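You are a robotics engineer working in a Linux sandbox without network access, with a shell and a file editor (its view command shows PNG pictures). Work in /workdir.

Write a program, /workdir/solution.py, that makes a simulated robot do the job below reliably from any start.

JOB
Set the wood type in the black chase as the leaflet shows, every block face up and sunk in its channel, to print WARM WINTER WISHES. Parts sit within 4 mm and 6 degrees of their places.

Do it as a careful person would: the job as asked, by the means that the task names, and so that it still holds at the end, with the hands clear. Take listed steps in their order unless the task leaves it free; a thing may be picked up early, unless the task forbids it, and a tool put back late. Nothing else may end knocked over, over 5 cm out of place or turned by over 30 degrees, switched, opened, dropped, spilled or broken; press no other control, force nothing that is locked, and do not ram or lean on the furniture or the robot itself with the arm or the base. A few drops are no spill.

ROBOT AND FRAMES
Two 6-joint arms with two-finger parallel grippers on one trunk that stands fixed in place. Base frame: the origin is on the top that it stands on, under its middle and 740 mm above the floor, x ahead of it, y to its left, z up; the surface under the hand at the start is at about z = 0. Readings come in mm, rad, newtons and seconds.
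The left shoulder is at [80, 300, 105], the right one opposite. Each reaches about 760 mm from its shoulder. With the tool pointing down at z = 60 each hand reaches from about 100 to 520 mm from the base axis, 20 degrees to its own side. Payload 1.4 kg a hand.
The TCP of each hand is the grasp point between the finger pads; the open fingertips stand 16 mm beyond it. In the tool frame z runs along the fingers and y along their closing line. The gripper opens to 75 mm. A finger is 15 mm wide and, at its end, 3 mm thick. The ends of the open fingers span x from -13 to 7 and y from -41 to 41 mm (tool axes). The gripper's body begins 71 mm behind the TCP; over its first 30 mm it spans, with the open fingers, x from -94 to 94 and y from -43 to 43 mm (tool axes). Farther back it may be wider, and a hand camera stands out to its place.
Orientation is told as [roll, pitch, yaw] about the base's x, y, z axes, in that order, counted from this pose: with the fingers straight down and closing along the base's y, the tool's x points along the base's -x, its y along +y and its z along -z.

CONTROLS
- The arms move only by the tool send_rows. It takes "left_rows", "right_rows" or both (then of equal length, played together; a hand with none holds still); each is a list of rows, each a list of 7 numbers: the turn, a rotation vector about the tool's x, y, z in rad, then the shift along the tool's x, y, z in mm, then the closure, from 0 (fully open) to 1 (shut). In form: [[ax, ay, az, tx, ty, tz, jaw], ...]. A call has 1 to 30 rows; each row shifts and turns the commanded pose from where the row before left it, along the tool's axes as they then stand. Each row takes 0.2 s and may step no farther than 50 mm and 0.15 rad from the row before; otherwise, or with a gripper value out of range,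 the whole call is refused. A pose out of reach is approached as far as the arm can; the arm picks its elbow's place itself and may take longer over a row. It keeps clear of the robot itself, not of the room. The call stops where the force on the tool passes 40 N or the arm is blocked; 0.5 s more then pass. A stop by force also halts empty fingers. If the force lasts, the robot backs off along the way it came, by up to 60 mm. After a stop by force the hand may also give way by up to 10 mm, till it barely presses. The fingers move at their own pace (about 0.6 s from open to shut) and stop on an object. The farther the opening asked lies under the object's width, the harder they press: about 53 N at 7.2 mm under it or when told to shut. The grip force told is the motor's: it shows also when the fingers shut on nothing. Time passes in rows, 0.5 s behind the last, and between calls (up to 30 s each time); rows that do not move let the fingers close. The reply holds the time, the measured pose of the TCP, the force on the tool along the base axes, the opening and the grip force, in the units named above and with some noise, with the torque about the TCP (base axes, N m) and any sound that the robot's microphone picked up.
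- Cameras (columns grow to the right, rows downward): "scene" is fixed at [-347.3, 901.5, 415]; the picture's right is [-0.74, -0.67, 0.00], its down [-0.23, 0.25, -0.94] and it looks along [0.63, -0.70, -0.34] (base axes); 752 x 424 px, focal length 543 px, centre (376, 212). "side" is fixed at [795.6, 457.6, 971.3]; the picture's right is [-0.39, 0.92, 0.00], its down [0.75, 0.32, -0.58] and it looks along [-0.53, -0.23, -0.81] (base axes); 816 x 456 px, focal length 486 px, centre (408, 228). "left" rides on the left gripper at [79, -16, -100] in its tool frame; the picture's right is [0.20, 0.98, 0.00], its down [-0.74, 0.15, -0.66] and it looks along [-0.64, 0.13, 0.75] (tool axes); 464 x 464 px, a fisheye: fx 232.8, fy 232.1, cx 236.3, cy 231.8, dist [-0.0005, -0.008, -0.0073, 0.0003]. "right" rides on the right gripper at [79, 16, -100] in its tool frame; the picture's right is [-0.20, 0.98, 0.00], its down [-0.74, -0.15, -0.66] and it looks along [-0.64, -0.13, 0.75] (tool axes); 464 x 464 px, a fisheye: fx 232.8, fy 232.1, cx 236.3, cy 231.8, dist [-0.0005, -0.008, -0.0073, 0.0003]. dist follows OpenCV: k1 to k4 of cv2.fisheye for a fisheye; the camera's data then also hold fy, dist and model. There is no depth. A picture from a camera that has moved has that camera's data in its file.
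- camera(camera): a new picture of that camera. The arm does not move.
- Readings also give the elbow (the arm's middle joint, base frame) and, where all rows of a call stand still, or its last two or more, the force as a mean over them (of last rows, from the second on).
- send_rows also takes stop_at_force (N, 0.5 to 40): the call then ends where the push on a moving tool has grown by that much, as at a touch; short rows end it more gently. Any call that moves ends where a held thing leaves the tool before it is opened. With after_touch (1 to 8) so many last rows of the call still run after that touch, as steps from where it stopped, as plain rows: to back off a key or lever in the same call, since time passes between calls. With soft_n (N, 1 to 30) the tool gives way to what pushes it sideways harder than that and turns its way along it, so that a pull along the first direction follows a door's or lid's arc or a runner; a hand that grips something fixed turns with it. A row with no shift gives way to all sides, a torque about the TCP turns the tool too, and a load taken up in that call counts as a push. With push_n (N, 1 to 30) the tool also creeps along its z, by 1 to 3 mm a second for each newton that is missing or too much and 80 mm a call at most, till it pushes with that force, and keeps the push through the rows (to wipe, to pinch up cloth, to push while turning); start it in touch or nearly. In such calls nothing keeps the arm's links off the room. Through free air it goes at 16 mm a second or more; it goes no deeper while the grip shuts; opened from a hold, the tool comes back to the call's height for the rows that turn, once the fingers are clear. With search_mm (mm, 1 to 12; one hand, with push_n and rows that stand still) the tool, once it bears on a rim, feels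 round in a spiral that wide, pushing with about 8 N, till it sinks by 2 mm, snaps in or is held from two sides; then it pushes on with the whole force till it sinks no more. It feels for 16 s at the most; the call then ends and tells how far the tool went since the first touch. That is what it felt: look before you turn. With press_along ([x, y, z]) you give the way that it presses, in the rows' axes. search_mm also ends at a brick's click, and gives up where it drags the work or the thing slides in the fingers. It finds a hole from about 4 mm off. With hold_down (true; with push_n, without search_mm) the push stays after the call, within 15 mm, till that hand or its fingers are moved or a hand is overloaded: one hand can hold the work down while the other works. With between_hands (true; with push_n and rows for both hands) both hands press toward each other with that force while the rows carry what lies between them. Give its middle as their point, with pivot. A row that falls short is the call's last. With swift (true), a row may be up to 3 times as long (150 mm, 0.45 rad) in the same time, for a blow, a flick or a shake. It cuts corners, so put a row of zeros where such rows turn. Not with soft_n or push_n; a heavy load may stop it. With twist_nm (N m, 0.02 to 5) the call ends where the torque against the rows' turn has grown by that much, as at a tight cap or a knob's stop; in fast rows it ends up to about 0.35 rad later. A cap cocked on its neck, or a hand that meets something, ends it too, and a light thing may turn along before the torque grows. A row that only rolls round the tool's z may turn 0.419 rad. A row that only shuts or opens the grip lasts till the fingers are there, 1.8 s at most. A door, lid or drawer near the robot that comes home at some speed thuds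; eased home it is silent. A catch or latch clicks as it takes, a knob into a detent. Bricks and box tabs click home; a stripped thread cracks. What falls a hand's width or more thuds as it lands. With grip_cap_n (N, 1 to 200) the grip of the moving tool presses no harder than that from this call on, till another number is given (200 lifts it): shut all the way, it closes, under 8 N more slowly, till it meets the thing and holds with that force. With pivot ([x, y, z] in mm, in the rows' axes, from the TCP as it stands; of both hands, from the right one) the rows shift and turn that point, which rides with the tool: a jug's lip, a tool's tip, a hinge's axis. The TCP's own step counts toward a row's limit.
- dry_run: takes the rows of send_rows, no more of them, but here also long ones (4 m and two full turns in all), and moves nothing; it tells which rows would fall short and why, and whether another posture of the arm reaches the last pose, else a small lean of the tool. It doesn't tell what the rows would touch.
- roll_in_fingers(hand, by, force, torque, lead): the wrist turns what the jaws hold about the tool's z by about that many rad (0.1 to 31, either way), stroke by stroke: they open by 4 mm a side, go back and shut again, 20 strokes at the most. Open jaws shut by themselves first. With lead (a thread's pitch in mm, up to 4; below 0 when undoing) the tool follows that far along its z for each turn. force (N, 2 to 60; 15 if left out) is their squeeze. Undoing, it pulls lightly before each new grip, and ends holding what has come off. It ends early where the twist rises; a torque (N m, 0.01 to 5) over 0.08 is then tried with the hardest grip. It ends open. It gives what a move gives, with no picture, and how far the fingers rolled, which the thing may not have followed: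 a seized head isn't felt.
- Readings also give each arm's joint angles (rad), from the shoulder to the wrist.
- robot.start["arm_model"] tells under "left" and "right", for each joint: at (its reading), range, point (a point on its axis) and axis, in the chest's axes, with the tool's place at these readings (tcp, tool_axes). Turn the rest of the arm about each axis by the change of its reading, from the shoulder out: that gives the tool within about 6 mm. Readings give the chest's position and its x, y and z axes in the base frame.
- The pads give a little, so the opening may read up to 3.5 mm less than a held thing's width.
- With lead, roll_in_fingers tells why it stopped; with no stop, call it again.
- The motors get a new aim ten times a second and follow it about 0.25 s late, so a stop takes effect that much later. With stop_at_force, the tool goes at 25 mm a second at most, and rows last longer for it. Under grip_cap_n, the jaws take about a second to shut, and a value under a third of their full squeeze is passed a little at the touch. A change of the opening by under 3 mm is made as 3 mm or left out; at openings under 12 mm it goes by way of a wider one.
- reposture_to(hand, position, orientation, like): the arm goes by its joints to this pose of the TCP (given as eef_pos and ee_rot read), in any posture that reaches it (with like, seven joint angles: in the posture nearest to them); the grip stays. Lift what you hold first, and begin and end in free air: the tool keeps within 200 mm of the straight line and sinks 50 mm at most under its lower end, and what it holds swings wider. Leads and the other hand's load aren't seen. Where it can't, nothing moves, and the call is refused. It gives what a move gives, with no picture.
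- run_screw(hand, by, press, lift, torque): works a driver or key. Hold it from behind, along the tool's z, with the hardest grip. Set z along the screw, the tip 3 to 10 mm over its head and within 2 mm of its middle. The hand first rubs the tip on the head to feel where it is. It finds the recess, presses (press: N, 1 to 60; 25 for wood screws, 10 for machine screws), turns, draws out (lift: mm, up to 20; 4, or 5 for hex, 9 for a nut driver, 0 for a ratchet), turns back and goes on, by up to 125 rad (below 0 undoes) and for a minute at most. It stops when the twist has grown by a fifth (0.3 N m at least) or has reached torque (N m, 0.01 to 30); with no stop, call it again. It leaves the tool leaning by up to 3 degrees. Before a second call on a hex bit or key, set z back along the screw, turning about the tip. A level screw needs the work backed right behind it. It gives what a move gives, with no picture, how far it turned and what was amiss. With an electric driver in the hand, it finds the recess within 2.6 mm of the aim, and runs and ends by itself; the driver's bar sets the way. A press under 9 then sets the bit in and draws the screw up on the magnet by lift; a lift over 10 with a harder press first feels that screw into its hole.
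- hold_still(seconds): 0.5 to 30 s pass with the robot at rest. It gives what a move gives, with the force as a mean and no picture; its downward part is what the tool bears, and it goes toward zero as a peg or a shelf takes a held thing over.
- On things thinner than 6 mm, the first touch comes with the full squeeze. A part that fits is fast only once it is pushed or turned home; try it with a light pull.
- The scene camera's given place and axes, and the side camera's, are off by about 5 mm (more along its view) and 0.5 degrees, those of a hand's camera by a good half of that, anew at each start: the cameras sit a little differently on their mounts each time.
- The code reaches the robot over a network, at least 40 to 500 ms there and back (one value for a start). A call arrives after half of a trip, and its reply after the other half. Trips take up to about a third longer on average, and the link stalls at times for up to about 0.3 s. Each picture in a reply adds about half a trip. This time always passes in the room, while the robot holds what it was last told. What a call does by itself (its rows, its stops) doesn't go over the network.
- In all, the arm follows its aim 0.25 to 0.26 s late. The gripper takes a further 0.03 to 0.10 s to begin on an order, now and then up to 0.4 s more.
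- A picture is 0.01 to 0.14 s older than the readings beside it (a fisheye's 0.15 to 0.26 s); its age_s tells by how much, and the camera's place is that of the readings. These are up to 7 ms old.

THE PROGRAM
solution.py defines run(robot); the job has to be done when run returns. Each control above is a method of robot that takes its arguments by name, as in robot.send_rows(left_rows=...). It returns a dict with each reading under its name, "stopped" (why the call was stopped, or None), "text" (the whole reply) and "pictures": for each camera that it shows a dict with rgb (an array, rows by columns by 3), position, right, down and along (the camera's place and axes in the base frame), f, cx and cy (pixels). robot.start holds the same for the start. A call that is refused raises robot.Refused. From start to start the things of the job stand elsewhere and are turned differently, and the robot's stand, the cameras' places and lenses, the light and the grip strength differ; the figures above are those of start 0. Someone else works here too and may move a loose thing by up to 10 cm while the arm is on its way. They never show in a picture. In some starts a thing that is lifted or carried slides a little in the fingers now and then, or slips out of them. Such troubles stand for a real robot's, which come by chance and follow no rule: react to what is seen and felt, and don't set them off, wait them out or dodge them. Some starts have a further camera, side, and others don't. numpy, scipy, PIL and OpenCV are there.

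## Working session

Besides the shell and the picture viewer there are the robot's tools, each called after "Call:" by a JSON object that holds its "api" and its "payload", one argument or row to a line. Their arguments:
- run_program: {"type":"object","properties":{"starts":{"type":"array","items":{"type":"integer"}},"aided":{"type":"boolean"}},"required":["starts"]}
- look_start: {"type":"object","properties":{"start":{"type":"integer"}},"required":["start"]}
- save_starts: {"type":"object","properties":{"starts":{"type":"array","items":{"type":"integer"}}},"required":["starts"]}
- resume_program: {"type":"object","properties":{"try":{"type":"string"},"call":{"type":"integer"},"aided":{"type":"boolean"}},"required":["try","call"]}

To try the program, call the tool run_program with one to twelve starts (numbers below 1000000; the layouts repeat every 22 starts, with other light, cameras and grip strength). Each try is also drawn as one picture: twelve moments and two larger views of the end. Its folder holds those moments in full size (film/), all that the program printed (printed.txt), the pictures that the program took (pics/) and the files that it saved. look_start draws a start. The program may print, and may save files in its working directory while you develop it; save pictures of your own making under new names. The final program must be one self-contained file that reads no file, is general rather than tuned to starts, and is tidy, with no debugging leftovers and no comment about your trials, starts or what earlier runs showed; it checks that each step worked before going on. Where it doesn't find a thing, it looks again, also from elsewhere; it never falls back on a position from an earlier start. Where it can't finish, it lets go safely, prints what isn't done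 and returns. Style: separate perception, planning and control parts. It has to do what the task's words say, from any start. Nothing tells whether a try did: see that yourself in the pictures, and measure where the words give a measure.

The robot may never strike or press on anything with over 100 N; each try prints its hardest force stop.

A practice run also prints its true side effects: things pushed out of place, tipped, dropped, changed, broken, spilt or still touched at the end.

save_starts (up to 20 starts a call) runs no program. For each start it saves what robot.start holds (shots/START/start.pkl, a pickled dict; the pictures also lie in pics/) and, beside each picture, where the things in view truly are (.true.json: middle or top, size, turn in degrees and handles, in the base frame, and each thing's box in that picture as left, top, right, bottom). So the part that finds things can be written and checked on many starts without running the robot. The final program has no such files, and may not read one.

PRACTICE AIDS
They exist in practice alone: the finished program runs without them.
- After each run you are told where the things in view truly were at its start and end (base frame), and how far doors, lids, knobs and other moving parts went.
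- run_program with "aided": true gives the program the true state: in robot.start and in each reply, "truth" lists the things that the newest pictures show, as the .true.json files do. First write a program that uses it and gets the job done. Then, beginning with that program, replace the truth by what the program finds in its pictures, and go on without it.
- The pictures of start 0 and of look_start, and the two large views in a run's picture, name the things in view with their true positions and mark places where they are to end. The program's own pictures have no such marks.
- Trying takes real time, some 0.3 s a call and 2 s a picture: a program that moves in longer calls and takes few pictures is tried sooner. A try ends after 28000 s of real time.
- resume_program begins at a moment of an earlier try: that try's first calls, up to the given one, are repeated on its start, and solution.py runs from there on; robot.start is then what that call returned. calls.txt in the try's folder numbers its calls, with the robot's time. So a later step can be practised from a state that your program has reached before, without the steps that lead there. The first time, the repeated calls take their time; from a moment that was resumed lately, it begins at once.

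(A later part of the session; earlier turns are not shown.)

```bash
cd /workdir; cat src/k_job.py
```

```text
# ======================================================================================
# The job
# ======================================================================================

IN_HAND = (5, 0.8, 4, 0.02, 0.15, 0.02)  # leeway for a held block
SLIPS_IN_HAND = ([(along, 0, 0, 0, 0, 0) for along in (4, -4, 8, -8)] + [(0, 0, down, 0, 0, 0) for down in (-4, -8)]
                 + [(0, 0, -2, 0, angle, 0) for angle in (0.1, -0.1, 0.25, -0.25, 0.5, -0.5)])
EMPTY = 9.0  # fingers that shut farther hold nothing
CROSSWISE = [1, 0, 2, 4, 3, 5]  # reorders these for a block that is held by its ends


class Survey:
    """Moves one arm at a time about the bench, and finds what lies on it."""

    def __init__(self, robot):
        self.arms = {side: Arm(robot, side) for side in OTHER}
        self.models = {side: arm.model for side, arm in self.arms.items()}
        self.views = [arm.model.view(robot.start["pictures"][side], arm.opening) for side, arm in self.arms.items()]
        self.bench = self.planner = self.active = None
        self.learning = True  # while nothing has been moved, all pictures serve to measure the arms

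    def begin(self):
        first = self.find_chase()
        self.active = OTHER[first]
        for side in (first, OTHER[first]):
            self.get_to_know(self.call_on(side))
            self.search_with(side, 60)
        self.search()
        self.learning = False

    def find_chase(self):
        """Swing a hand toward the middle, away from what stands at the sides, and turn it till the chase shows."""
        for arm in self.arms.values():
            arm.anchor()
        for arm in sorted(self.arms.values(), key=lambda arm: abs(arm.joints[0])):
            start = arm.joints
            for swing, roll in ((0.45, 0), (0.8, 0), (0.7, 0.7), (0.6, -0.7), (0.1, 0)):
                goal = np.r_[-swing * arm.chain.side, start[1:5], roll * arm.chain.side]
                with suppress(Blocked):
                    arm.travel(np.linspace(arm.joints, goal, 20))
                found = search_chase(self.keep(arm.look()))
                if found:
                    self.bench = Bench(found)
                    self.calibrate()
                    self.planner = Planner(self.arms, self.bench)
                    return arm.side
        raise Setback("the chase cannot be found")

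    def calibrate(self):
        bench = self.bench
        calibrate(self.models, [bench.chase] + [block for block in bench.blocks if block.sure and block.sightings])
        for view in self.views:
            view.pose = self.models[view.side].camera(view.joints)
        bench.furnish()

    def get_to_know(self, arm):
        """Measure an arm's errors on the chase and on its own fingers, and the leaflet's place."""
        bench, first = self.bench, len(self.views)
        marks = carry(bench.chase.pose, np.stack(np.meshgrid(*[np.linspace(-100, 100, 7)] * 2, 0), -1).reshape(-1, 3))
        lookouts, seen = self.planner.prospects(arm.side, marks, 1.6)
        promise = seen.mean(1) / norm(arm.model.camera(lookouts)[:, :3, 3] - bench.chase.pose[:3, 3], axis=1) ** 0.5
        count = 0
        for _ in range(9):
            lookout = lookouts[(promise / (8 + norm(lookouts - arm.joints, axis=1))).argmax()]
            promise *= np.minimum(norm(lookouts - lookout, axis=1) / 1.6, 1)
            found = self.go_to(arm, lookout) and search_chase(self.keep(arm.look()))
            if found:
                if len(bench.chase.sightings) == 1 and bench.chase.sightings[0].share < min(0.6, found.share):
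                    bench.chase.pose, bench.chase.sightings = levelled(found.pose, CHASE_TOP), []
                bench.chase.sightings.append(found)
                self.calibrate()
                count += 1
            own = [view for view in self.views if view.side == arm.side]
            arm.model.fingers = sight_fingers(own, arm.model.told_mount) if count >= 4 else None
            if arm.model.fingers:
                break
        self.calibrate()
        if bench.leaflet is None:
            bench.leaflet = search_leaflet(self.views, bench.chase.pose)
            bench.furnish()
        for view in self.views[first:]:
            self.study(view)

    def keep(self, view):
        self.views += [view] if self.learning else []
        return view

    def search_with(self, side, least_gain, slant=STEEP):
        """Look with one arm where most is left to be seen, while that is worth it and blocks are missing."""
        lookouts, seen = self.planner.prospects(side, self.bench.cells, slant)
        while self.bench.missing():
            gain = seen @ self.bench.doubt
            if gain.max(initial=0) < least_gain:
                return
            arm = self.call_on(side)
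            best = (gain / (3 + norm(lookouts - arm.joints, axis=1))).argmax()
            seen[norm(lookouts - lookouts[best], axis=1) < 0.3] = False
            if self.go_to(arm, lookouts[best]):
                self.study(self.keep(arm.look()))

    def study(self, view):
        self.bench.study(view)
        if self.learning:
            self.calibrate()

    def search(self):
        for least_gain, slant in ((10, STEEP), (3, STEEP), (2, 1.15)):
            for side in (self.active, OTHER[self.active]):
                self.search_with(side, least_gain, slant)

    def search_again(self):
        """Look for what has gone missing: where it was lost, round there, on the chase, and at last everywhere."""
        bench = self.bench
        for widen in (None, None, bench.suspect_chase, bench.forget_table):
            if widen and bench.missing():
                widen()
            while bench.missing() and bench.clues.any():
                self.hunt(bench.cells[bench.clues.argmax()])
            self.search()
        while bench.missing() and bench.clues.any():
            self.hunt(bench.cells[bench.clues.argmax()])
        bench.searched, bench.clues[:] = True, 0

    def hunt(self, place):
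        """Look at a place from all round for a missing block, and once more if that lies off to the side."""
        bench, places, block = self.bench, [place], None
        reach = 70 if SORTS["="] in bench.missing() else 40
        while len(places) < 3 and bench.missing():
            views = []
            for view in self.views_of(places[-1] + [(0, 0, 0), (reach, 0, 0), (-reach, 0, 0), (0, reach, 0), (0, -reach, 0)], 4):
                bench.study(view)
                if not bench.missing():
                    return
                views.append(view)
            block = bench.find_fallen(views, places[-1]) if len(views) > 1 else None
            if block is None or norm((block.pose[:3, 3] - places[-1])[:2]) < 35:
                break
            places.append(block.pose[:3, 3])
        if block:
            bench.admit(block)
        for place in places:
            bench.clues[bench.near(place, 70)] = 0

    def views_of(self, points, count, sides=None, from_here=False):
        """Pictures of these points, one after another, each from a new direction."""
        if from_here:
            yield self.arms[self.active].look()
        taken = []
        for side in sides or (self.active, OTHER[self.active]):
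            lookouts, seen = self.planner.prospects(side, points, 1.2)
            rays = self.models[side].camera(lookouts)[:, :3, 3] - points.mean(0)
            costs = norm(rays, axis=1) + norm(rays[:, :2], axis=1) / 2 - 500 * seen.mean(1)
            costs[seen.mean(1) < 0.5] = np.inf
            rays /= norm(rays, axis=1, keepdims=True)
            for _ in range(count + 4):
                alike = (rays @ np.reshape(taken, (-1, 3)).T).max(1, initial=0)
                totals = costs + 900 * alike + 30 * norm(lookouts - self.arms[side].joints, axis=1)
                if len(taken) == count or not np.isfinite(totals[alike < 0.96]).any():
                    break
                best = np.where(alike < 0.96, totals, np.inf).argmin()
                costs[norm(lookouts - lookouts[best], axis=1) < 0.4] = np.inf
                if self.go_to(self.call_on(side), lookouts[best]):
                    taken.append(rays[best])
                    yield self.arms[side].look()

    def call_on(self, side):
        """Put the other arm to rest, and give this one."""
        if self.active != side:
            self.rest(self.arms[self.active])
            self.active = side
        return self.arms[side]

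    def rest(self, arm):
        rests = self.planner.rests(arm.side)
        while len(rests) and not self.go_to(arm, rests[0]):
            rests = rests[norm(rests[:, :3] - rests[0, :3], axis=1) > 0.3]
        self.planner.resting[arm.side] = arm.joints

    def go_to(self, arm, joints, load=None):
        """Travel to a posture; False if there is no free way."""
        for _ in range(4):
            path = self.planner.route(arm.side, arm.joints, joints, load)
            if path is None:
                break
            with suppress(Blocked):
                arm.travel(path)
                return True
        return False


class Compositor(Survey):
    """Sets the form, block by block, and checks each."""

    TRIES = 20  # transfers for one slot

    def set_form(self):
        tries = Counter()
        while True:
            slot = next((slot for slot in self.bench.slots if slot.block is None), None)
            if slot is None:
                if self.proof():
                    return
            elif tries[slot] >= self.TRIES:
                raise Setback(f"the {slot.name} could not be set")
            else:
                tries[slot] += self.work_on(slot)

    def work_on(self, slot):
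        """Take one step toward filling a slot; gives how much of a try that was."""
        bench, transfer = self.bench, None
        try:
            if bench.missing() and not bench.searched:
                self.search_again()
            transfer = self.planner.next_transfer(slot)
            if transfer is None:
                self.look_anew()
                return 4
            self.carry_out(transfer)
            if slot.block:
                self.planner.failures.clear()
            if slot.block and slot.closes_line and slot.before and slot.slack > 3:
                self.justify([other for other in bench.slots if other.x == slot.x])
        except Setback as setback:
            print(f"{slot.name}: {setback}; trying again")
            self.recover(transfer)
            if isinstance(setback, Jammed) and slot.before:
                self.reinspect(slot.before)
            return 0.25 if isinstance(setback, Blocked) else 1
        return 1

    def look_anew(self):
        """No way is seen to go on: measure the strays again, or else look over the table afresh."""
        for block in self.bench.strays:
            self.bench.lose(block)
        if not self.bench.missing():
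            self.bench.forget_table()
        self.search_again()

    def carry_out(self, transfer):
        arm = self.call_on(transfer.side)
        if transfer.block.fallen or self.locate(arm, transfer.block, transfer.grip):
            self.pick_up(arm, transfer)
            if transfer.slot:
                self.insert(arm, transfer)
                self.inspect(transfer.slot, transfer.block)
            else:
                self.put_down(arm, transfer)

    def recover(self, transfer):
        """After a setback: get the hand clear and empty, with no block dropped."""
        arm = self.arms[self.active]
        if transfer:
            self.planner.failures[transfer.side, transfer.grip] += 1
        for attempt in range(6):
            try:
                if transfer and transfer.load and arm.opening < EMPTY:
                    transfer.block.pose, transfer.hold = arm.tool @ transfer.load[1], None
                    transfer.block.fallen = True
                load = transfer and transfer.load
                if not load and arm.closure == 1 and arm.opening > EMPTY:
                    arm.set_opening(arm.opening + 12)
                arm.glide(raised(arm.tool, load, CARRY_HEIGHT * (1 if load else 2)), touches=True)
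                arm.anchor()
                if load and arm.opening > EMPTY:
                    (self.set_aside if attempt < 4 else self.let_go)(arm, transfer)
                elif load:
                    continue
                if transfer and transfer.block.fallen and transfer.block in self.bench.blocks:
                    self.bench.lose(transfer.block)
                return arm.set_opening(FULL_OPENING)
            except Setback as setback:
                print(f"While clearing the hand: {setback}")
        raise Setback("the hand cannot be cleared")

    def set_aside(self, arm, transfer):
        transfer.block.pose = arm.tool @ inv(transfer.hold)
        aside = self.planner.aside(transfer.block, [(0, arm.side, replace(transfer.grip, hold=transfer.hold))])
        if aside is None:
            raise Setback("there is no free spot for the block")
        transfer.goal = aside.goal
        self.put_down(arm, transfer)

    def let_go(self, arm, transfer):
        """Lower the held block onto whatever is under it."""
        block, bench = transfer.block, self.bench
        outline = carry(arm.tool @ inv(transfer.hold), block.sort.edges) * (1, 1, 0)
        under = [pose[2, 3] + half[Z] for pose, half in [bench.chase_box] + [other.box for other in bench.blocks if other is not block]
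                 if box_distance(outline, pose, half * (1, 1, 9)).min() < 0]
        arm.glide(shift(z=max(under, default=0) - lowest(arm.tool, transfer.load)) @ arm.tool, touches=True)
        block.pose, block.fallen, transfer.hold = arm.tool @ inv(transfer.hold), True, None
        self.release(arm, transfer.grip)

    def hover(self, arm, tool, load=None):
        if not self.go_to(arm, arm.model.joints(raised(tool, load), nearest=True), load):
            raise Blocked("no free way leads there")

    # ---- Taking a block ----

    def locate(self, arm, block, grip):
        """Go over a block and measure it; False if it is not where it was."""
        bench, expected, model = self.bench, block.pose, arm.model
        camera = raised(expected @ grip.approach) @ model.mount
        top = carry(expected, [(0, 0, TYPE_HEIGHT / 2)])
        arm.set_opening(FULL_OPENING)
        view = None
        if not well_seen(camera, model.lens, model.clear_of_hand(FULL_OPENING), top)[0]:
            view = next(self.views_of(top, 1, [arm.side]), None)
        if view is None:
            self.hover(arm, expected @ grip.approach)
            view = arm.look()
        if bench.over_chase(top[0], 8):
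            found = sight_loosely(view, block.sort, expected, IN_CHASE, SLIPS_IN_CHASE)
            block.pose = found.pose if found else expected
        else:
            found, _ = verify_block(view, block.sort, expected)
            block.pose = levelled(found.pose, found.pose[2, 3]) if found else expected
        if not found:
            bench.lose(block)
        bench.study(view, found and block)
        return found and norm(to_step(inv(expected) @ block.pose) / (8, 8, 8, 0.2, 0.2, 0.12)) < 1

    def take_hold(self, arm, block, grip):
        """Lower the fingers round a block and shut them; gives the tool's pose in the block's frame."""
        reach = self.planner.reach_for(block, grip)
        if reach is None:
            raise Blocked("there is no room for the fingers")
        _, tool, opening = reach
        poised, top = tool @ shift(z=-grip.back), carry(block.pose, block.sort.corners)[:, Z].max()
        if norm((arm.tool - poised)[:3, 3]) > 28 or block.fallen:
            self.hover(arm, shift(z=12) @ poised)
        arm.set_opening(opening)
        arm.glide(poised)
        if norm(arm.settle(poised, 3, 4, free=True)) > 5:
            raise Setback("the hand does not come to rest over the block")
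        arm.glide(tool, touches=block.fallen or self.bench.over_chase(tool[:3, 3]))
        miss = arm.settle(tool, 2)
        if norm(miss[:2]) > 4 or miss[Z] > np.clip(top - lowest(tool) - 6.5, 2, 6):
            raise Setback("the fingers did not get down beside the block")
        arm.set_opening(0)
        self.check_hold(arm, grip)
        return grip.hold @ shift(*(inv(block.pose @ grip.approach) @ arm.tool)[:3, 3] * (1, 0, 1))

    def pick_up(self, arm, transfer):
        transfer.hold = self.take_hold(arm, transfer.block, transfer.grip)
        transfer.block.sightings = []
        arm.glide(raised(arm.tool, transfer.load), rest=0)
        self.check_hold(arm, transfer.grip)

    @staticmethod
    def check_hold(arm, grip):
        if not -4.5 < arm.opening - grip.width < 2:
            raise Setback("the block is not in the fingers")

    def bring(self, arm, transfer):
        """Carry the block over its goal and measure how it sits in the fingers; gives the picture, and whether it could."""
        block = transfer.block
        self.hover(arm, transfer.goal @ transfer.hold, transfer.load)
        self.check_hold(arm, transfer.grip)
        view = arm.look()
        tool, axes = arm.model.tool(view.joints), np.s_[:] if transfer.grip.width == block.sort.depth else CROSSWISE
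        found = sight_loosely(replace(view, clear=arm.model.clear_of_hand(arm.opening, True)), block.sort,
                              tool @ inv(transfer.hold), np.array(IN_HAND)[axes], np.array(SLIPS_IN_HAND)[:, axes])
        if found:
            transfer.hold = inv(halfway_in_depth(found, tool @ inv(transfer.hold))) @ tool
        block.pose = tool @ inv(transfer.hold)
        return view, found is not None

    # ---- Putting it down ----

    def put_down(self, arm, transfer):
        bench, block = self.bench, transfer.block
        if block.fallen:
            self.hover(arm, transfer.goal @ transfer.hold, transfer.load)
            self.check_hold(arm, transfer.grip)
        else:
            bench.study(self.bring(arm, transfer)[0], block)
        outline = carry(transfer.goal, block.sort.edges)
        if any(box_distance(outline, *other.box).min() < 8 for other in bench.blocks if other is not block):
            raise Setback("the spot for the block is taken")
        tool, doubt = transfer.goal @ transfer.hold, 2 * block.fallen
        arm.glide(shift(z=3 + doubt) @ tool)
        arm.glide(shift(z=-0.5 - doubt) @ tool, touches=True)
        block.pose, transfer.hold = levelled(arm.tool @ inv(transfer.hold), TYPE_HEIGHT / 2), None
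        self.release(arm, transfer.grip)
        if block.fallen:
            bench.lose(block)

    @staticmethod
    def release(arm, grip):
        arm.set_opening(grip.width + 12)
        drawn_back = arm.tool @ shift(z=-np.array([4, 12, 20]))
        arm.move([*drawn_back, blend(drawn_back[-1], raised(drawn_back[-1]), 0.6), raised(drawn_back[-1])], rest=0, touches=True)
        arm.set_opening(FULL_OPENING)

    def insert(self, arm, transfer):
        bench, slot, block = self.bench, transfer.slot, transfer.block
        turned = (inv(bench.chase.pose) @ transfer.goal)[1, X] > 0
        for attempt in range(3):
            view, seen = self.bring(arm, transfer)
            if not seen:
                raise Setback("the block in the fingers cannot be made out")
            chase = bench.measure_chase(view, block)
            goal, transfer.goal = transfer.goal, bench.chase.pose @ slot.pose() @ turn(Z, np.pi * turned)
            costs = self.planner.entry_costs(arm.side, slot, turned, transfer.hold)
            if not np.isfinite(costs).any():
                raise Setback("the block cannot be set as it is held")
            if norm((goal - transfer.goal)[:3, 3]) > 10:
                continue
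            wall = WALLS[costs.argmin() if attempt != 1 or np.isinf(costs).any() else 1 - costs.argmin()]
            beside = -slot.channel_end
            if slot.before:
                beside = (inv(bench.chase.pose) @ slot.before.block.pose)[1, 3] + slot.before.sort.half[X]
            over, down, enter, close_up = (
                raised(np.array([chase @ entry_pose(slot, turned, wall, *move) @ transfer.hold for move in moves]),
                       height=chase[2, 3] + 1) for moves in entry_moves(slot, beside))
            arm.move(over)
            arm.settle(over[-1], 2, free=True)
            arm.move(down, touches=True)
            if arm.miss(down[-1], 4.5)[Z] < 4.5:
                arm.move(enter, touches=True)
                depth = chase[2, 3] - lowest(enter[-1], transfer.load)
                if arm.miss(enter[-1], 0.55 * depth)[Z] < 0.55 * depth:
                    arm.move(close_up, touches=True)
                    place = inv(chase) @ arm.tool @ inv(transfer.hold)
                    block.pose = bench.chase.pose @ slot.pose(max(place[1, 3], slot.packed)) @ turn(Z, np.pi * turned)
                    transfer.hold = None
                    return self.release(arm, transfer.grip)
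            arm.glide(raised(arm.tool, transfer.load), touches=True)
        raise Jammed("the block does not go in")

    # ---- Checking and finishing ----

    def inspect(self, slot, block):
        """Look whether the block sits in its slot; if it does not seem to, look from elsewhere too."""
        bench, seen = self.bench, False
        for view in self.views_of(block.pose[None, :3, 3], 2, from_here=True):
            if bench.measure_in_chase(view, block, bench.measure_chase(view)):
                if slot.holds(inv(bench.chase.pose) @ block.pose):
                    slot.block = block
                    return bench.seat(slot)
                if seen:
                    break
                seen = True
        if not seen:
            bench.lose(block)
        raise Setback("the block does not sit in its place")

    def reinspect(self, slot):
        block, slot.block = slot.block, None
        with suppress(Setback):
            self.inspect(slot, block)

    def justify(self, line):
        """Share out a line's slack: slide its second half to the far end."""
        slot = line[len(line) // 2]
        for _, side, grip in [option for option in self.planner.pick_options(slot.block) if option[2].sets][:3]:
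            try:
                arm = self.call_on(side)
                self.hover(arm, slot.block.pose @ grip.approach)
                view = arm.look()
                self.bench.measure_in_chase(view, slot.block, self.bench.measure_chase(view))
                self.bench.seat(slot)
                self.take_hold(arm, slot.block, grip)
                start, along = arm.tool, self.bench.chase.pose[:3, Y]
                pushes = slot.slack + np.array([-2, 0, OVERREACH, OVERREACH, 1])
                arm.move([shift(*along * push) @ start for push in pushes], touches=True)
                self.release(arm, grip)
                for other in line[len(line) // 2:]:
                    self.bench.seat(other, other.packed + other.slack)
                return
            except Setback as setback:
                print(f"Spacing the line: {setback}; trying again")
                self.recover(None)

    def proof(self):
        """Look over the whole form; a block that does not sit right is to be set anew, with the rest of its line."""
        bench, unproven = self.bench, list(self.bench.slots)
        for slot in bench.slots:
            if slot in unproven:
                line = [other.block.pose[:3, 3] for other in unproven if other.x == slot.x]
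                for view in self.views_of(np.array(line[:3]), 3):
                    chase = bench.measure_chase(view)
                    for other in unproven[:]:
                        top = carry(other.block.pose, [(0, 0, TYPE_HEIGHT / 2)])
                        if (well_seen(view.pose, view.lens, view.clear, top, 1.15)[0]
                                and bench.measure_in_chase(view, other.block, chase)
                                and other.holds(inv(bench.chase.pose) @ other.block.pose, 1.7)):
                            bench.seat(other)
                            unproven.remove(other)
                    if slot not in unproven:
                        break
        for slot in bench.slots:
            if slot in unproven or (slot.before and slot.before.block is None):
                slot.block = None
        return not unproven

    def stand_clear(self):
        with suppress(Setback):
            self.rest(self.arms[self.active])


def run(robot):
    compositor = Compositor(robot)
    try:
        compositor.begin()
        compositor.set_form()
        print("The form is set.")
    except Setback as setback:
        slots = compositor.bench.slots if compositor.bench else []
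        print(f"Not done: {setback}. Still open: {', '.join(slot.name for slot in slots if not slot.block) or 'all'}.")
    if compositor.planner:
        compositor.stand_clear()
```

```bash
cd /workdir; cat src/i_plan.py
```

```text
# ======================================================================================
# Planning
# ======================================================================================

CARRY_HEIGHT = 40.0  # of the lowest point of the fingers and of what they hold
GRIP_HEIGHT = 10.5  # of the fingertips over the foot of a held block
ENTRY_TILT = {False: 0.13, True: 0.24}  # with which a letter, or a border, enters its channel
ROLL = 1.12  # the lean of the hand at which a block that is let go falls onto its next side
WALLS = (1, -1)
BERTH = 9.0  # that a block gives its neighbour on its way down
OVERREACH = 4.5  # by which a block is pushed beyond where it has to meet another
FINGER_OUTLINE = np.vstack([spaced(line, 6) for line in (
    ((7.5, 1.5, 16),) + FINGER_BACK, ((-1, 1.5, 16),) + FINGER_HEEL,
    ((7.5, 0, 16), (8, 0, -20)), ((3, 1.5, 16), (-4, 5, -4), (-16, 14, -36)))])


def finger_outline(opening):
    """Points all over the lower parts of both fingers, in the tool's frame."""
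    return np.vstack(finger_points(FINGER_OUTLINE, opening))


@dataclass(eq=False)
class Grip:
    """A way to take and hold a block. The poses are the tool's, in the block's frame."""
    approach: np.ndarray  # before the fingers shut; they may have to pull the block straight
    hold: np.ndarray
    width: float
    span: float  # the opening at which the fingers first touch
    site: np.ndarray  # the axes of the block as it lies: z up, y from finger to finger
    back: float  # how far the tool has to draw back along itself to be clear of the block
    cost: float
    sets: bool  # whether the block can go into a channel like this


WAYS_UP = np.array([turn(X, k * np.pi / 2) for k in range(4)] + [turn(Y, k * np.pi / 2) for k in (1, 3)]).round()


def grips_on(block):
    return grips_for(block.sort, (block.pose @ WAYS_UP[:4 if block.sort.is_border else 6])[:, 2, Z].argmax())


@cache
def grips_for(sort, way_up):
    """The plain grips, then the awkward ones for blocks at the edge of reach or next to furniture."""
    def at_depth(pose, opening, depth):
        pose = shift(z=height / 2 - depth - carry(pose, finger_outline(opening))[:, Z].min()) @ pose
        return site @ pose, (depth + 6) / -pose[2, Z]

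    plain, awkward = [], []
    for crosswise, flip, offset, tilt in product((0,) if sort.is_border else (0, 1), (0, np.pi),
                                                 (0, 25, -25, 50, -50, 70, -70) if sort.is_border else (0,),
                                                 (0, 0.15, -0.15, 0.33, -0.33, 0.5, -0.5, -0.7)):
        site = WAYS_UP[way_up] @ turn(Z, flip + crosswise * np.pi / 2).round()
        _, width, height = 2 * sort.half @ np.abs(site[:3, :3])
        depth, tool = np.clip(height - GRIP_HEIGHT, 8.5, 14), turn(Y, np.pi + tilt) @ shift(*-PINCH)
        hold, back = at_depth(shift(offset) @ tool, 0, depth)
        cost = 4 * abs(tilt) + (offset / 40) ** 2 + 0.2 * crosswise
        sets = not (way_up or crosswise) and abs(tilt) < (0.4 if sort.is_border else 0.2) and abs(offset) < 60
        plain.append(Grip(hold, hold, width, width, site, back, cost, sets))
        for lean, skew in product((0, 0.17, -0.17, 0.33, -0.33), (0,) if sort.is_border else (0, 0.4, -0.4)):
            span = width / np.cos(skew) + 14 * abs(skew) + 10 * abs(lean)
            approach, back = at_depth(shift(offset) @ turn(Z, skew) @ turn(X, lean) @ tool, span + 12,
                                      min(height - 3.5, depth + abs(lean) * (span + 12) / 2))
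            if lean or skew:
                awkward.append(Grip(approach, hold, width, span, site, back, cost + 2 + 9 * abs(lean) + 2 * abs(skew), False))
    return plain, awkward


def rolls_for(grip):
    """Leans at which a held block may be put down, each with its cost. Leaning, it comes to rest a quarter turn on."""
    _, across, up = grip.site[2, :3]
    if up > 0.5:
        return [(0, 0)]
    return [(0, 12)] + [(way * ROLL, 0) for way in (1, -1) if up < -0.5 or way * across > 0.5]


@dataclass
class Transfer:
    """One pick and place: into a slot, or onto the table for a new grip."""
    block: Thing
    side: str
    grip: Grip
    goal: np.ndarray  # of the block
    cost: float
    slot: Slot = None
    hold: np.ndarray = None  # as it has turned out, while the block is in the fingers

    @property
    def load(self):
        return None if self.hold is None else (self.block.sort, inv(self.hold))


class Body:
    """The room that an arm takes up."""

    def __init__(self, model):
        self.model = model
        self.hand = np.array(HAND_BALLS, float) * (1, model.chain.side, 1, 1)
        self.links = {joint: np.array(balls, float) for joint, balls in LINK_BALLS.items()}
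        self.posts = np.array(POSTS, float)

    def end_balls(self, load=None, finger=FINGER_BALLS):
        """The hand's balls with the fingers' and those of a load, which is a sort and its pose in the tool's frame."""
        finger = np.array(finger, float)
        fingers = [np.c_[points, finger[:, 3]] for points in finger_points(finger[:, :3], FULL_OPENING * 0.9)]
        if load:
            sort, pose = load
            points = carry(pose, spaced(np.outer((-1, 1), (max(sort.half[X] - 10, 1), 0, 0)), 20))
            fingers.append(np.insert(points, 3, sort.half[Y] + 4, 1))
        return np.vstack([self.hand] + fingers)

    def balls(self, joints, load=None):
        """Centres and radii; those of the upper arm come first, those of the hand last."""
        frames = self.model.chain.frames(joints + self.model.offsets)
        parts = [(frames[joint], balls) for joint, balls in self.links.items()] + [(frames[-1], self.end_balls(load))]
        return (np.concatenate([carry(self.model.base @ frame, balls[:, :3]) for frame, balls in parts], -2),
                np.concatenate([balls[:, 3] for _, balls in parts]))

    def clearance(self, joints, boxes, others=np.empty((0, 4)), load=None, floor=TYPE_HEIGHT):
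        """Least distance from the boxes and from other balls, and of the hand from a floor and the robot itself."""
        centres, radii = self.balls(joints, load)
        upper, hand = len(self.links[1]), sum(map(len, self.links.values()))
        gaps = [(box_distance(centres[..., 2:, :], *box) - radii[2:]).min(-1) for box in boxes]
        gaps.append((centres[..., hand:hand + len(self.hand), Z] - self.hand[:, 3]).min(-1) - floor)
        gaps.append(ball_gap(centres, radii, others[:, :3], others[:, 3]))
        gaps.append(ball_gap(centres[..., upper:, :], radii[upper:], self.posts[:, :3], self.posts[:, 3]))
        gaps.append(ball_gap(centres[..., hand:, :], radii[hand:], centres[..., :upper, :], radii[:upper]))
        return np.min(gaps, 0)

    def shyness(self, joints):
        """About how far the hand lies beyond where the robot stops it for fear of its own body; negative before that."""
        frames = self.model.chain.frames(joints)
        guard = self.end_balls(finger=FINGER_BALLS + [(8, 25, 16, 0)])
        centres, radii = carry(frames[-1], guard[:, :3]), guard[:, 3] + 4
        radii[:len(self.hand)] += np.where(self.hand[:, X] < 0, 11, -13)
        gaps = [(box_distance(centres, *box) - radii).min(-1) for box in FOOT_BOXES]
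        gaps.append(ball_gap(centres, radii, self.posts[:, :3], self.posts[:, 3]))
        gaps.append(ball_gap(centres, radii, carry(frames[1], self.links[1][:, :3]), self.links[1][:, 3] + 4))
        return -np.min(gaps, 0)


def ball_gap(centres, radii, other_centres, other_radii):
    """Least distance between two sets of balls; the first, or both, may come in many postures."""
    if other_centres.ndim == 2:
        distances = cdist(centres.reshape(-1, 3), other_centres).reshape(centres.shape[:-1] + other_radii.shape)
    else:
        distances = norm(centres[..., None, :] - other_centres[..., None, :, :], axis=-1)
    distances -= radii[:, None] + other_radii
    return distances.min((-1, -2), initial=np.inf)


def strain(model, joints):
    """Cost of postures: it grows toward the joints' limits and the stretched elbow, and is infinite beyond."""
    slack = model.slack(joints)
    nearness = np.clip(1 - slack / (0.35, 0.35, 0.45, 0.35, 0.35, 0.35), 0, 1)
    return np.where(slack.min(-1) > 0.045, nearness ** 2 @ (1, 1, 4, 1, 1, 1), np.inf)


def lowest(tools, load=None):
    """Height of the lowest point of the fingers and the load."""
    points = np.vstack(finger_points([(7.5, 0, 16), (-1, 0, 16)], 50))
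    if load:
        points = np.vstack([points, carry(load[1], load[0].corners)])
    return carry(tools, points)[..., Z].min(-1)


def raised(tools, load=None, height=CARRY_HEIGHT):
    return shift(z=np.maximum(height - lowest(tools, load), 0)) @ tools


class Planner:
    """Postures, routes and grips for one arm at a time, while the other rests."""

    MARGIN = 8.0

    def __init__(self, arms, bench):
        self.arms, self.bench = arms, bench
        self.models = {side: arm.model for side, arm in arms.items()}
        self.bodies = {side: Body(model) for side, model in self.models.items()}
        self.stations = {side: self.upright_postures(side, (85,), (0,)) for side in arms}
        self.lookouts = {side: self.upright_postures(side, (110, 155), (0, 0.4)) for side in arms}
        self.resting = {side: arm.joints for side, arm in arms.items()}  # where each arm waits for the other
        self.failures = Counter()  # by side and grip, for the slot in hand

    def upright_postures(self, side, heights, leans):
        chain = self.models[side].chain
        azimuth, radius, roll, height, lean = (values.ravel() for values in np.meshgrid(
            np.arange(-1.8, 1.81, 0.2), np.arange(190, 541, 50), np.linspace(-1.8, 1.8, 7), heights, leans))
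        tools = (shift(*chain.root[:2]) @ turn(Z, azimuth) @ shift(radius, 0, height) @ turn(Y, np.pi - lean)
                 @ turn(Z, roll) @ shift(Chain.TOOL[0, 3]))
        joints = chain.joints(tools)
        joints = joints[(strain(self.models[side], joints) < 1.2) & (tools[:, 0, 3] > 20)]
        return joints[self.bodies[side].shyness(joints) < -20]

    def clearance(self, side, joints, load=None, other_rests=True):
        """Least distance from anything; the other arm is taken to be at its rest, or else where it is."""
        other = OTHER[side]
        centres, radii = self.bodies[other].balls(self.resting[other] if other_rests else self.arms[other].joints)
        return self.bodies[side].clearance(joints, self.bench.furniture, np.c_[centres, radii + 20], load)

    def barred(self, side, joints, radius):
        """Whether the hand is near a pose that the robot has refused it."""
        marks = [(0, 0, 0), (-90, 0, -80), (0, 60, -80)]
        points = carry(self.models[side].chain.tool(joints), marks)
        gaps = [norm(points - carry(pose, marks), axis=-1).max(-1) for pose in self.arms[side].barred]
        return np.min(gaps + [np.full(joints.shape[:-1], np.inf)], 0) < radius

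    def least_cost(self, side, tools):
        return strain(self.models[side], self.models[side].joints(tools))

    def posture_cost(self, side, tools):
        """Cost of these poses of the tool; infinite where they are out of reach or touch something."""
        joints = self.models[side].joints(tools)
        cost = strain(self.models[side], joints)
        able = np.isfinite(cost)
        gap, shyness = self.clearance(side, joints[able]), self.bodies[side].shyness(joints[able])
        free = (gap > self.MARGIN / 2) & (shyness < 15) & ~self.barred(side, joints[able], 14)
        cost[able] += np.where(free, np.clip(1 - gap / 25, 0, 1) * 2 + np.maximum(1 + shyness / 20, 0) ** 2 * 4, np.inf)
        return cost

    # ---- Routes ----

    def leg(self, side, start, end, load):
        """The straight way in the joints, lifted where it would sag, or None if something is in the way."""
        model = self.models[side]
        path = np.linspace(start, end, int(np.abs(end - start).max() / 0.05) + 2)
        tools = model.tool(path)
        path = model.joints(raised(tools, load, min(1.5 * CARRY_HEIGHT, *lowest(tools[[0, -1]], load))))
        if not ((path > Chain.LOW) & (path < Chain.HIGH)).all():
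            return None
        gaps = np.stack([self.clearance(side, path, load, False), -self.bodies[side].shyness(path)], 1)
        away = np.abs(path[:, None] - path[[0, -1]]).max(-1)
        needed = np.minimum((gaps[[0, -1]] - 2 + 20 * away[..., None]).min(1), 2 * self.MARGIN)
        barred = self.barred(side, path, np.clip(100 * away.min(1), 0, 30))
        return path if (gaps >= needed).all() and not barred.any() else None

    def route(self, side, start, end, load=None):
        """Joint angles along a free way, or None."""
        def leg(first, second):
            return self.leg(side, first, second, load)

        direct = leg(start, end)
        if direct is not None:
            return direct
        stations = self.stations[side]
        stations = stations[self.clearance(side, stations, load, False) > 2 * self.MARGIN]
        stations = stations[np.argsort(norm(stations - start, axis=1) + norm(stations - end, axis=1))][:150]
        outward, inward = [], []
        for station in stations:
            first, last = leg(start, station), leg(station, end)
            if first is not None and last is not None:
                return np.vstack([first, last])
            outward += [first] if first is not None else []
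            inward += [last] if last is not None else []
        for first, last in sorted(product(outward, inward), key=lambda pair: norm(pair[0][-1] - pair[1][0]))[:100]:
            between = leg(first[-1], last[0])
            if between is not None:
                return np.vstack([first, between, last])
        return None

    def rests(self, side):
        """Postures in which an arm is out of the other's way, the best first."""
        stations, model = self.stations[side], self.models[side]
        gap = self.bodies[side].clearance(stations, self.bench.furniture)
        centres, _ = self.bodies[side].balls(stations)
        inward = (-centres[..., Y] * model.chain.side).max(-1)
        reach = norm(model.tool(stations)[:, :2, 3] - model.chain.root[:2], axis=1)
        cost = np.maximum(inward, -280) / 40 + reach / 100 + 0.5 * np.abs(stations[:, [0, 5]]).sum(1)
        return stations[gap > 22][np.argsort(cost[gap > 22])]

    # ---- Where to look from ----

    def prospects(self, side, points, slant=STEEP):
        """The free lookouts of an arm, and which of the points each shows well."""
        model, lookouts = self.models[side], self.lookouts[side]
        lookouts = lookouts[self.clearance(side, lookouts) > 3 * self.MARGIN]
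        clear = model.clear_of_hand(FULL_OPENING)
        return lookouts, well_seen(model.camera(lookouts), model.lens, clear, points, slant, self.bench.furniture)

    # ---- Grips and transfers ----

    def reach_for(self, block, grip):
        """Cost, pose (kept off the chase) and opening with which the fingers go round a block; None if they have no room."""
        tool, top = block.pose @ grip.approach, carry(block.pose, block.sort.corners)[:, Z].max()
        boxes = [other.box for other in self.bench.blocks
                 if other is not block and box_distance(tool[:3, 3], *other.box) < 90]
        reaches = []
        for spare in (18, 12, 8):
            points = carry(tool, finger_outline(grip.span + spare))
            lift = (np.where(self.bench.over_chase(points, 2), CHASE_TOP + 1.5, 2) - points[:, Z]).max(initial=0)
            points[:, Z] += lift
            deep_enough = top - points[:, Z].min() > (3 if block.fallen else 5)
            if deep_enough and all(box_distance(points, *box).min() > 2 for box in boxes):
                reaches.append(((18 - spare) / 10 + lift / 3, shift(z=lift) @ tool, min(grip.span + spare, FULL_OPENING)))
        return min(reaches, key=lambda reach: reach[0], default=None)

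    def site_costs(self, side, tools):
        """Cost of going down to these poses of the tool and up again."""
        return self.posture_cost(side, np.stack([tools, shift(z=CARRY_HEIGHT) @ tools])).max(0)

    def rolling_costs(self, side, block, tools):
        """Likewise for a leaning hand, which comes down lower than the blocks stand."""
        boxes = [other.box for other in self.bench.blocks if other is not block] + [self.bench.chase_box]
        joints = self.models[side].joints(np.stack([tools, tools @ shift(z=-25)]))
        cost = self.site_costs(side, shift(z=TYPE_HEIGHT + 10) @ tools) + strain(self.models[side], joints).max(0)
        able = np.isfinite(cost)
        gap = self.bodies[side].clearance(joints[:, able], boxes + self.bench.furniture, floor=-3).min(0)
        cost[able] += np.where(gap > 6, np.clip(1 - gap / 15, 0, 1) * 2, np.inf)
        return cost

    def pick_options(self, block):
        """Cost, side and grip of the best ways to take a block."""
        options = []
        for grips in grips_on(block):
            for side in self.models:
                costs = self.site_costs(side, block.pose @ np.array([grip.approach for grip in grips]))
                costs += [grip.cost + 3 * self.failures[side, grip] for grip in grips]
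                for i in np.argsort(costs)[:min(30, np.isfinite(costs).sum())]:
                    reach = self.reach_for(block, grips[i])
                    options += [(costs[i] + reach[0], side, grips[i])] if reach else []
            if any(cost < 6 for cost, _, _ in options):
                break
        return sorted(options, key=lambda option: option[0])

    def entry_costs(self, side, slot, turned, hold):
        """Cost of entering a slot with the block tilted toward either wall."""
        poses = [[entry_pose(slot, turned, wall, 0, slot.spread, foot, ENTRY_TILT[slot.sort.is_border], 0)
                  for foot in (-4, 15)] for wall in WALLS]
        return self.posture_cost(side, self.bench.chase.pose @ np.array(poses) @ hold).max(1)

    def set_options(self, slot):
        """Cost, side, grip and the block's pose of each way to fill a slot."""
        options = []
        turns = (False, True) if slot.sort.name in EITHER_WAY_UP else (False,)
        for side, grip, turned in product(self.models, grips_for(slot.sort, 0)[0], turns):
            pose = self.bench.chase.pose @ slot.pose() @ turn(Z, np.pi * turned)
            cost = self.site_costs(side, pose @ grip.hold) if grip.sets else np.inf
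            if np.isfinite(cost):
                cost += self.entry_costs(side, slot, turned, grip.hold).min() / 2 + grip.cost
                options += [(cost, side, grip, pose)] if np.isfinite(cost) else []
        return sorted(options, key=lambda option: option[0])

    def free_spots(self, block):
        """Poses on the bare table with room round them for this block and the fingers."""
        bench, sort = self.bench, block.sort
        known = bench.bare | (box_distance(bench.cells, *block.box) < 25)
        poses = (shift(*bench.cells[known, :2].T, TYPE_HEIGHT / 2)[:, None] @ turn(Z, np.radians(np.arange(0, 360, 15))))
        poses = poses.reshape(-1, 4, 4)
        spine = carry(poses, spaced(np.outer((-1, 1), (max(sort.half[X] - 15, 1), 0, 0)), 20))
        boxes = [other.box for other in bench.blocks if other is not block] + [bench.chase_box] + bench.furniture
        room = np.min([box_distance(spine, *box).min(-1) for box in boxes], 0) - sort.half[Y]
        unknown = cKDTree(bench.cells[~known, :2]).query(spine[..., :2])[0].min(-1)
        good = (room > 20) & (unknown > Bench.CELL * 0.7) & (spine[..., X].min(-1) > 60)
        return poses[good], np.clip(1 - room[good] / 45, 0, 1) * 2

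    def regrip(self, block, picks, sets):
        """The best transfer to a spot from which the block can be taken for its slot, or None."""
        spots, crowding = self.free_spots(block)
        crowding = crowding + norm((spots - self.bench.chase.pose)[:, :2, 3], axis=1) / 400
        best = None
        for (pick_cost, side, grip), (set_cost, next_side, next_grip, _) in product(picks, sets):
            base = pick_cost + set_cost + 3 + 0.5 * (side != next_side)
            rough = crowding + self.least_cost(side, spots @ grip.hold) + self.least_cost(next_side, spots @ next_grip.hold)
            order = np.argsort(rough)[:300]
            order = order[base + rough[order] < (best.cost if best else np.inf)]
            if len(order):
                costs = (base + crowding[order] + self.site_costs(side, spots[order] @ grip.hold)
                         + self.site_costs(next_side, spots[order] @ next_grip.hold))
                if costs.min() < (best.cost if best else np.inf):
                    best = Transfer(block, side, grip, spots[order[costs.argmin()]], costs.min())
        return best

    def aside(self, block, picks):
        """The best transfer of a block to a free spot near it, rolled on toward face up if need be, or None."""
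        spots, crowding = self.free_spots(block)
        rough, best = crowding + norm((spots - block.pose)[:, :2, 3], axis=1) / 200, None
        for pick_cost, side, grip in picks:
            for lean, lean_cost in rolls_for(grip):
                lying = turn(X, lean) @ inv(grip.site)
                goals = spots @ shift(z=-TYPE_HEIGHT / 2 - carry(lying, block.sort.corners)[:, Z].min()) @ lying
                costs = pick_cost + lean_cost + rough
                bound = costs + self.least_cost(side, goals @ grip.hold)
                order = np.argsort(bound)[:min(800, (bound < (best.cost if best else np.inf)).sum())]
                if len(order):
                    tools = goals[order] @ grip.hold
                    costs = costs[order] + (self.rolling_costs(side, block, tools) if lean else self.site_costs(side, tools))
                    if costs.min() < (best.cost if best else np.inf):
                        best = Transfer(block, side, grip, goals[order[costs.argmin()]], costs.min())
        return best

    def next_transfer(self, slot):
        """The first transfer of the best way to fill a slot with one of the known blocks, or None."""
        sets, transfers, strays = self.set_options(slot), [], self.bench.strays
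        if strays and (len(strays) > 1 or strays[0].fallen or strays[0].sort is not slot.sort):
            asides = (self.aside(block, self.pick_options(block)[:24]) for block in strays[::-1])
            return next(filter(None, asides), None)
        for block in strays or self.bench.loose:
            if block.sure and block.sort is slot.sort:
                picks = self.pick_options(block)
                direct = [Transfer(block, side, grip, pose, pick_cost + set_cost, slot)
                          for (pick_cost, side, grip), (set_cost, set_side, set_grip, pose) in product(picks, sets)
                          if side == set_side and grip is set_grip]
                if min((transfer.cost for transfer in direct), default=np.inf) > 4:
                    direct.append(self.regrip(block, best_of_each_side(picks), best_of_each_side(sets)))
                transfers += filter(None, direct)
        return min(transfers, key=lambda transfer: transfer.cost, default=None)


def best_of_each_side(options, count=3):
    return [option for side in OTHER for option in [option for option in options if option[1] == side][:count]]


def entry_pose(slot, turned, wall, across, along, foot, tilt, pitch):
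    """A block's pose in the chase's frame on its way into a channel.

    It is tilted toward one wall (+1 or -1, along x) and pitched toward the -y end. Its lowest corner lies so far
    across, toward that wall, from where it is to end, and so high above the chase's top.
    """
    half = slot.sort.half
    return (shift(slot.x + wall * (half[Y] + across), along - half[X], foot) @ turn(X, pitch) @ turn(Y, wall * tilt)
            @ shift(-wall * half[Y], half[X], half[Z]) @ turn(Z, np.pi * turned - np.pi / 2))


def entry_moves(slot, beside):
    """The ways over the channel, down to it, into it and along it, as across, along, foot, tilt, pitch.

    The free stretch of the channel begins at beside. The block dips its lower edge into the channel, slides to the
    wall and straightens along it, so that it finds its way although the arm is less exact than the channel's play.
    A block that fills its channel first feels for the -y end, or for its neighbour there.
    """
    tilt, start, snug = ENTRY_TILT[slot.sort.is_border], beside + slot.sort.half[X] + BERTH, slot.packed - OVERREACH
    pitch, along = 0.04 * slot.sort.is_border, snug + 1.5 if slot.closes_line else start
    over = [(-4, start, 22, tilt / 2, pitch), (-4, start, 17, tilt, pitch), (-4, start, 15, tilt, pitch)]
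    down = [(-4, start, foot, tilt, pitch) for foot in (9, 4, 2)]
    dip = [(-4, start, foot, tilt, pitch) for foot in (-2, -5, -5) if slot.sort.is_border]
    foot = -5 if slot.sort.is_border else 2
    dip += [(-4, y, foot, tilt, pitch) for y in np.r_[np.linspace(start, along, 4)[1:], along] if slot.closes_line]
    dip.append((-4, along, min(foot, -2), tilt, pitch / 2))
    sink = [(across, along, foot, tilt * part, 0) for across, foot, part in (
        (-4, -5, 1), (-4, -6, 1), (-4, -6, 1), (0, -6, 1), (3.5, -6, 1), (3.5, -6, 1), (3.5, -6, 0.6), (3.5, -6, 0.3),
        (3.5, -6, 0), (2.5, -7.5, 0), (1.5, -8.5, 0), (0, -9, 0))]
    ends = [slot.spread] if slot.closes_line else [*np.linspace(along, snug, 4)[1:], snug, slot.packed - 1]
    return over, down, dip + sink, [(0, end, -9, 0, 0) for end in ends]
```

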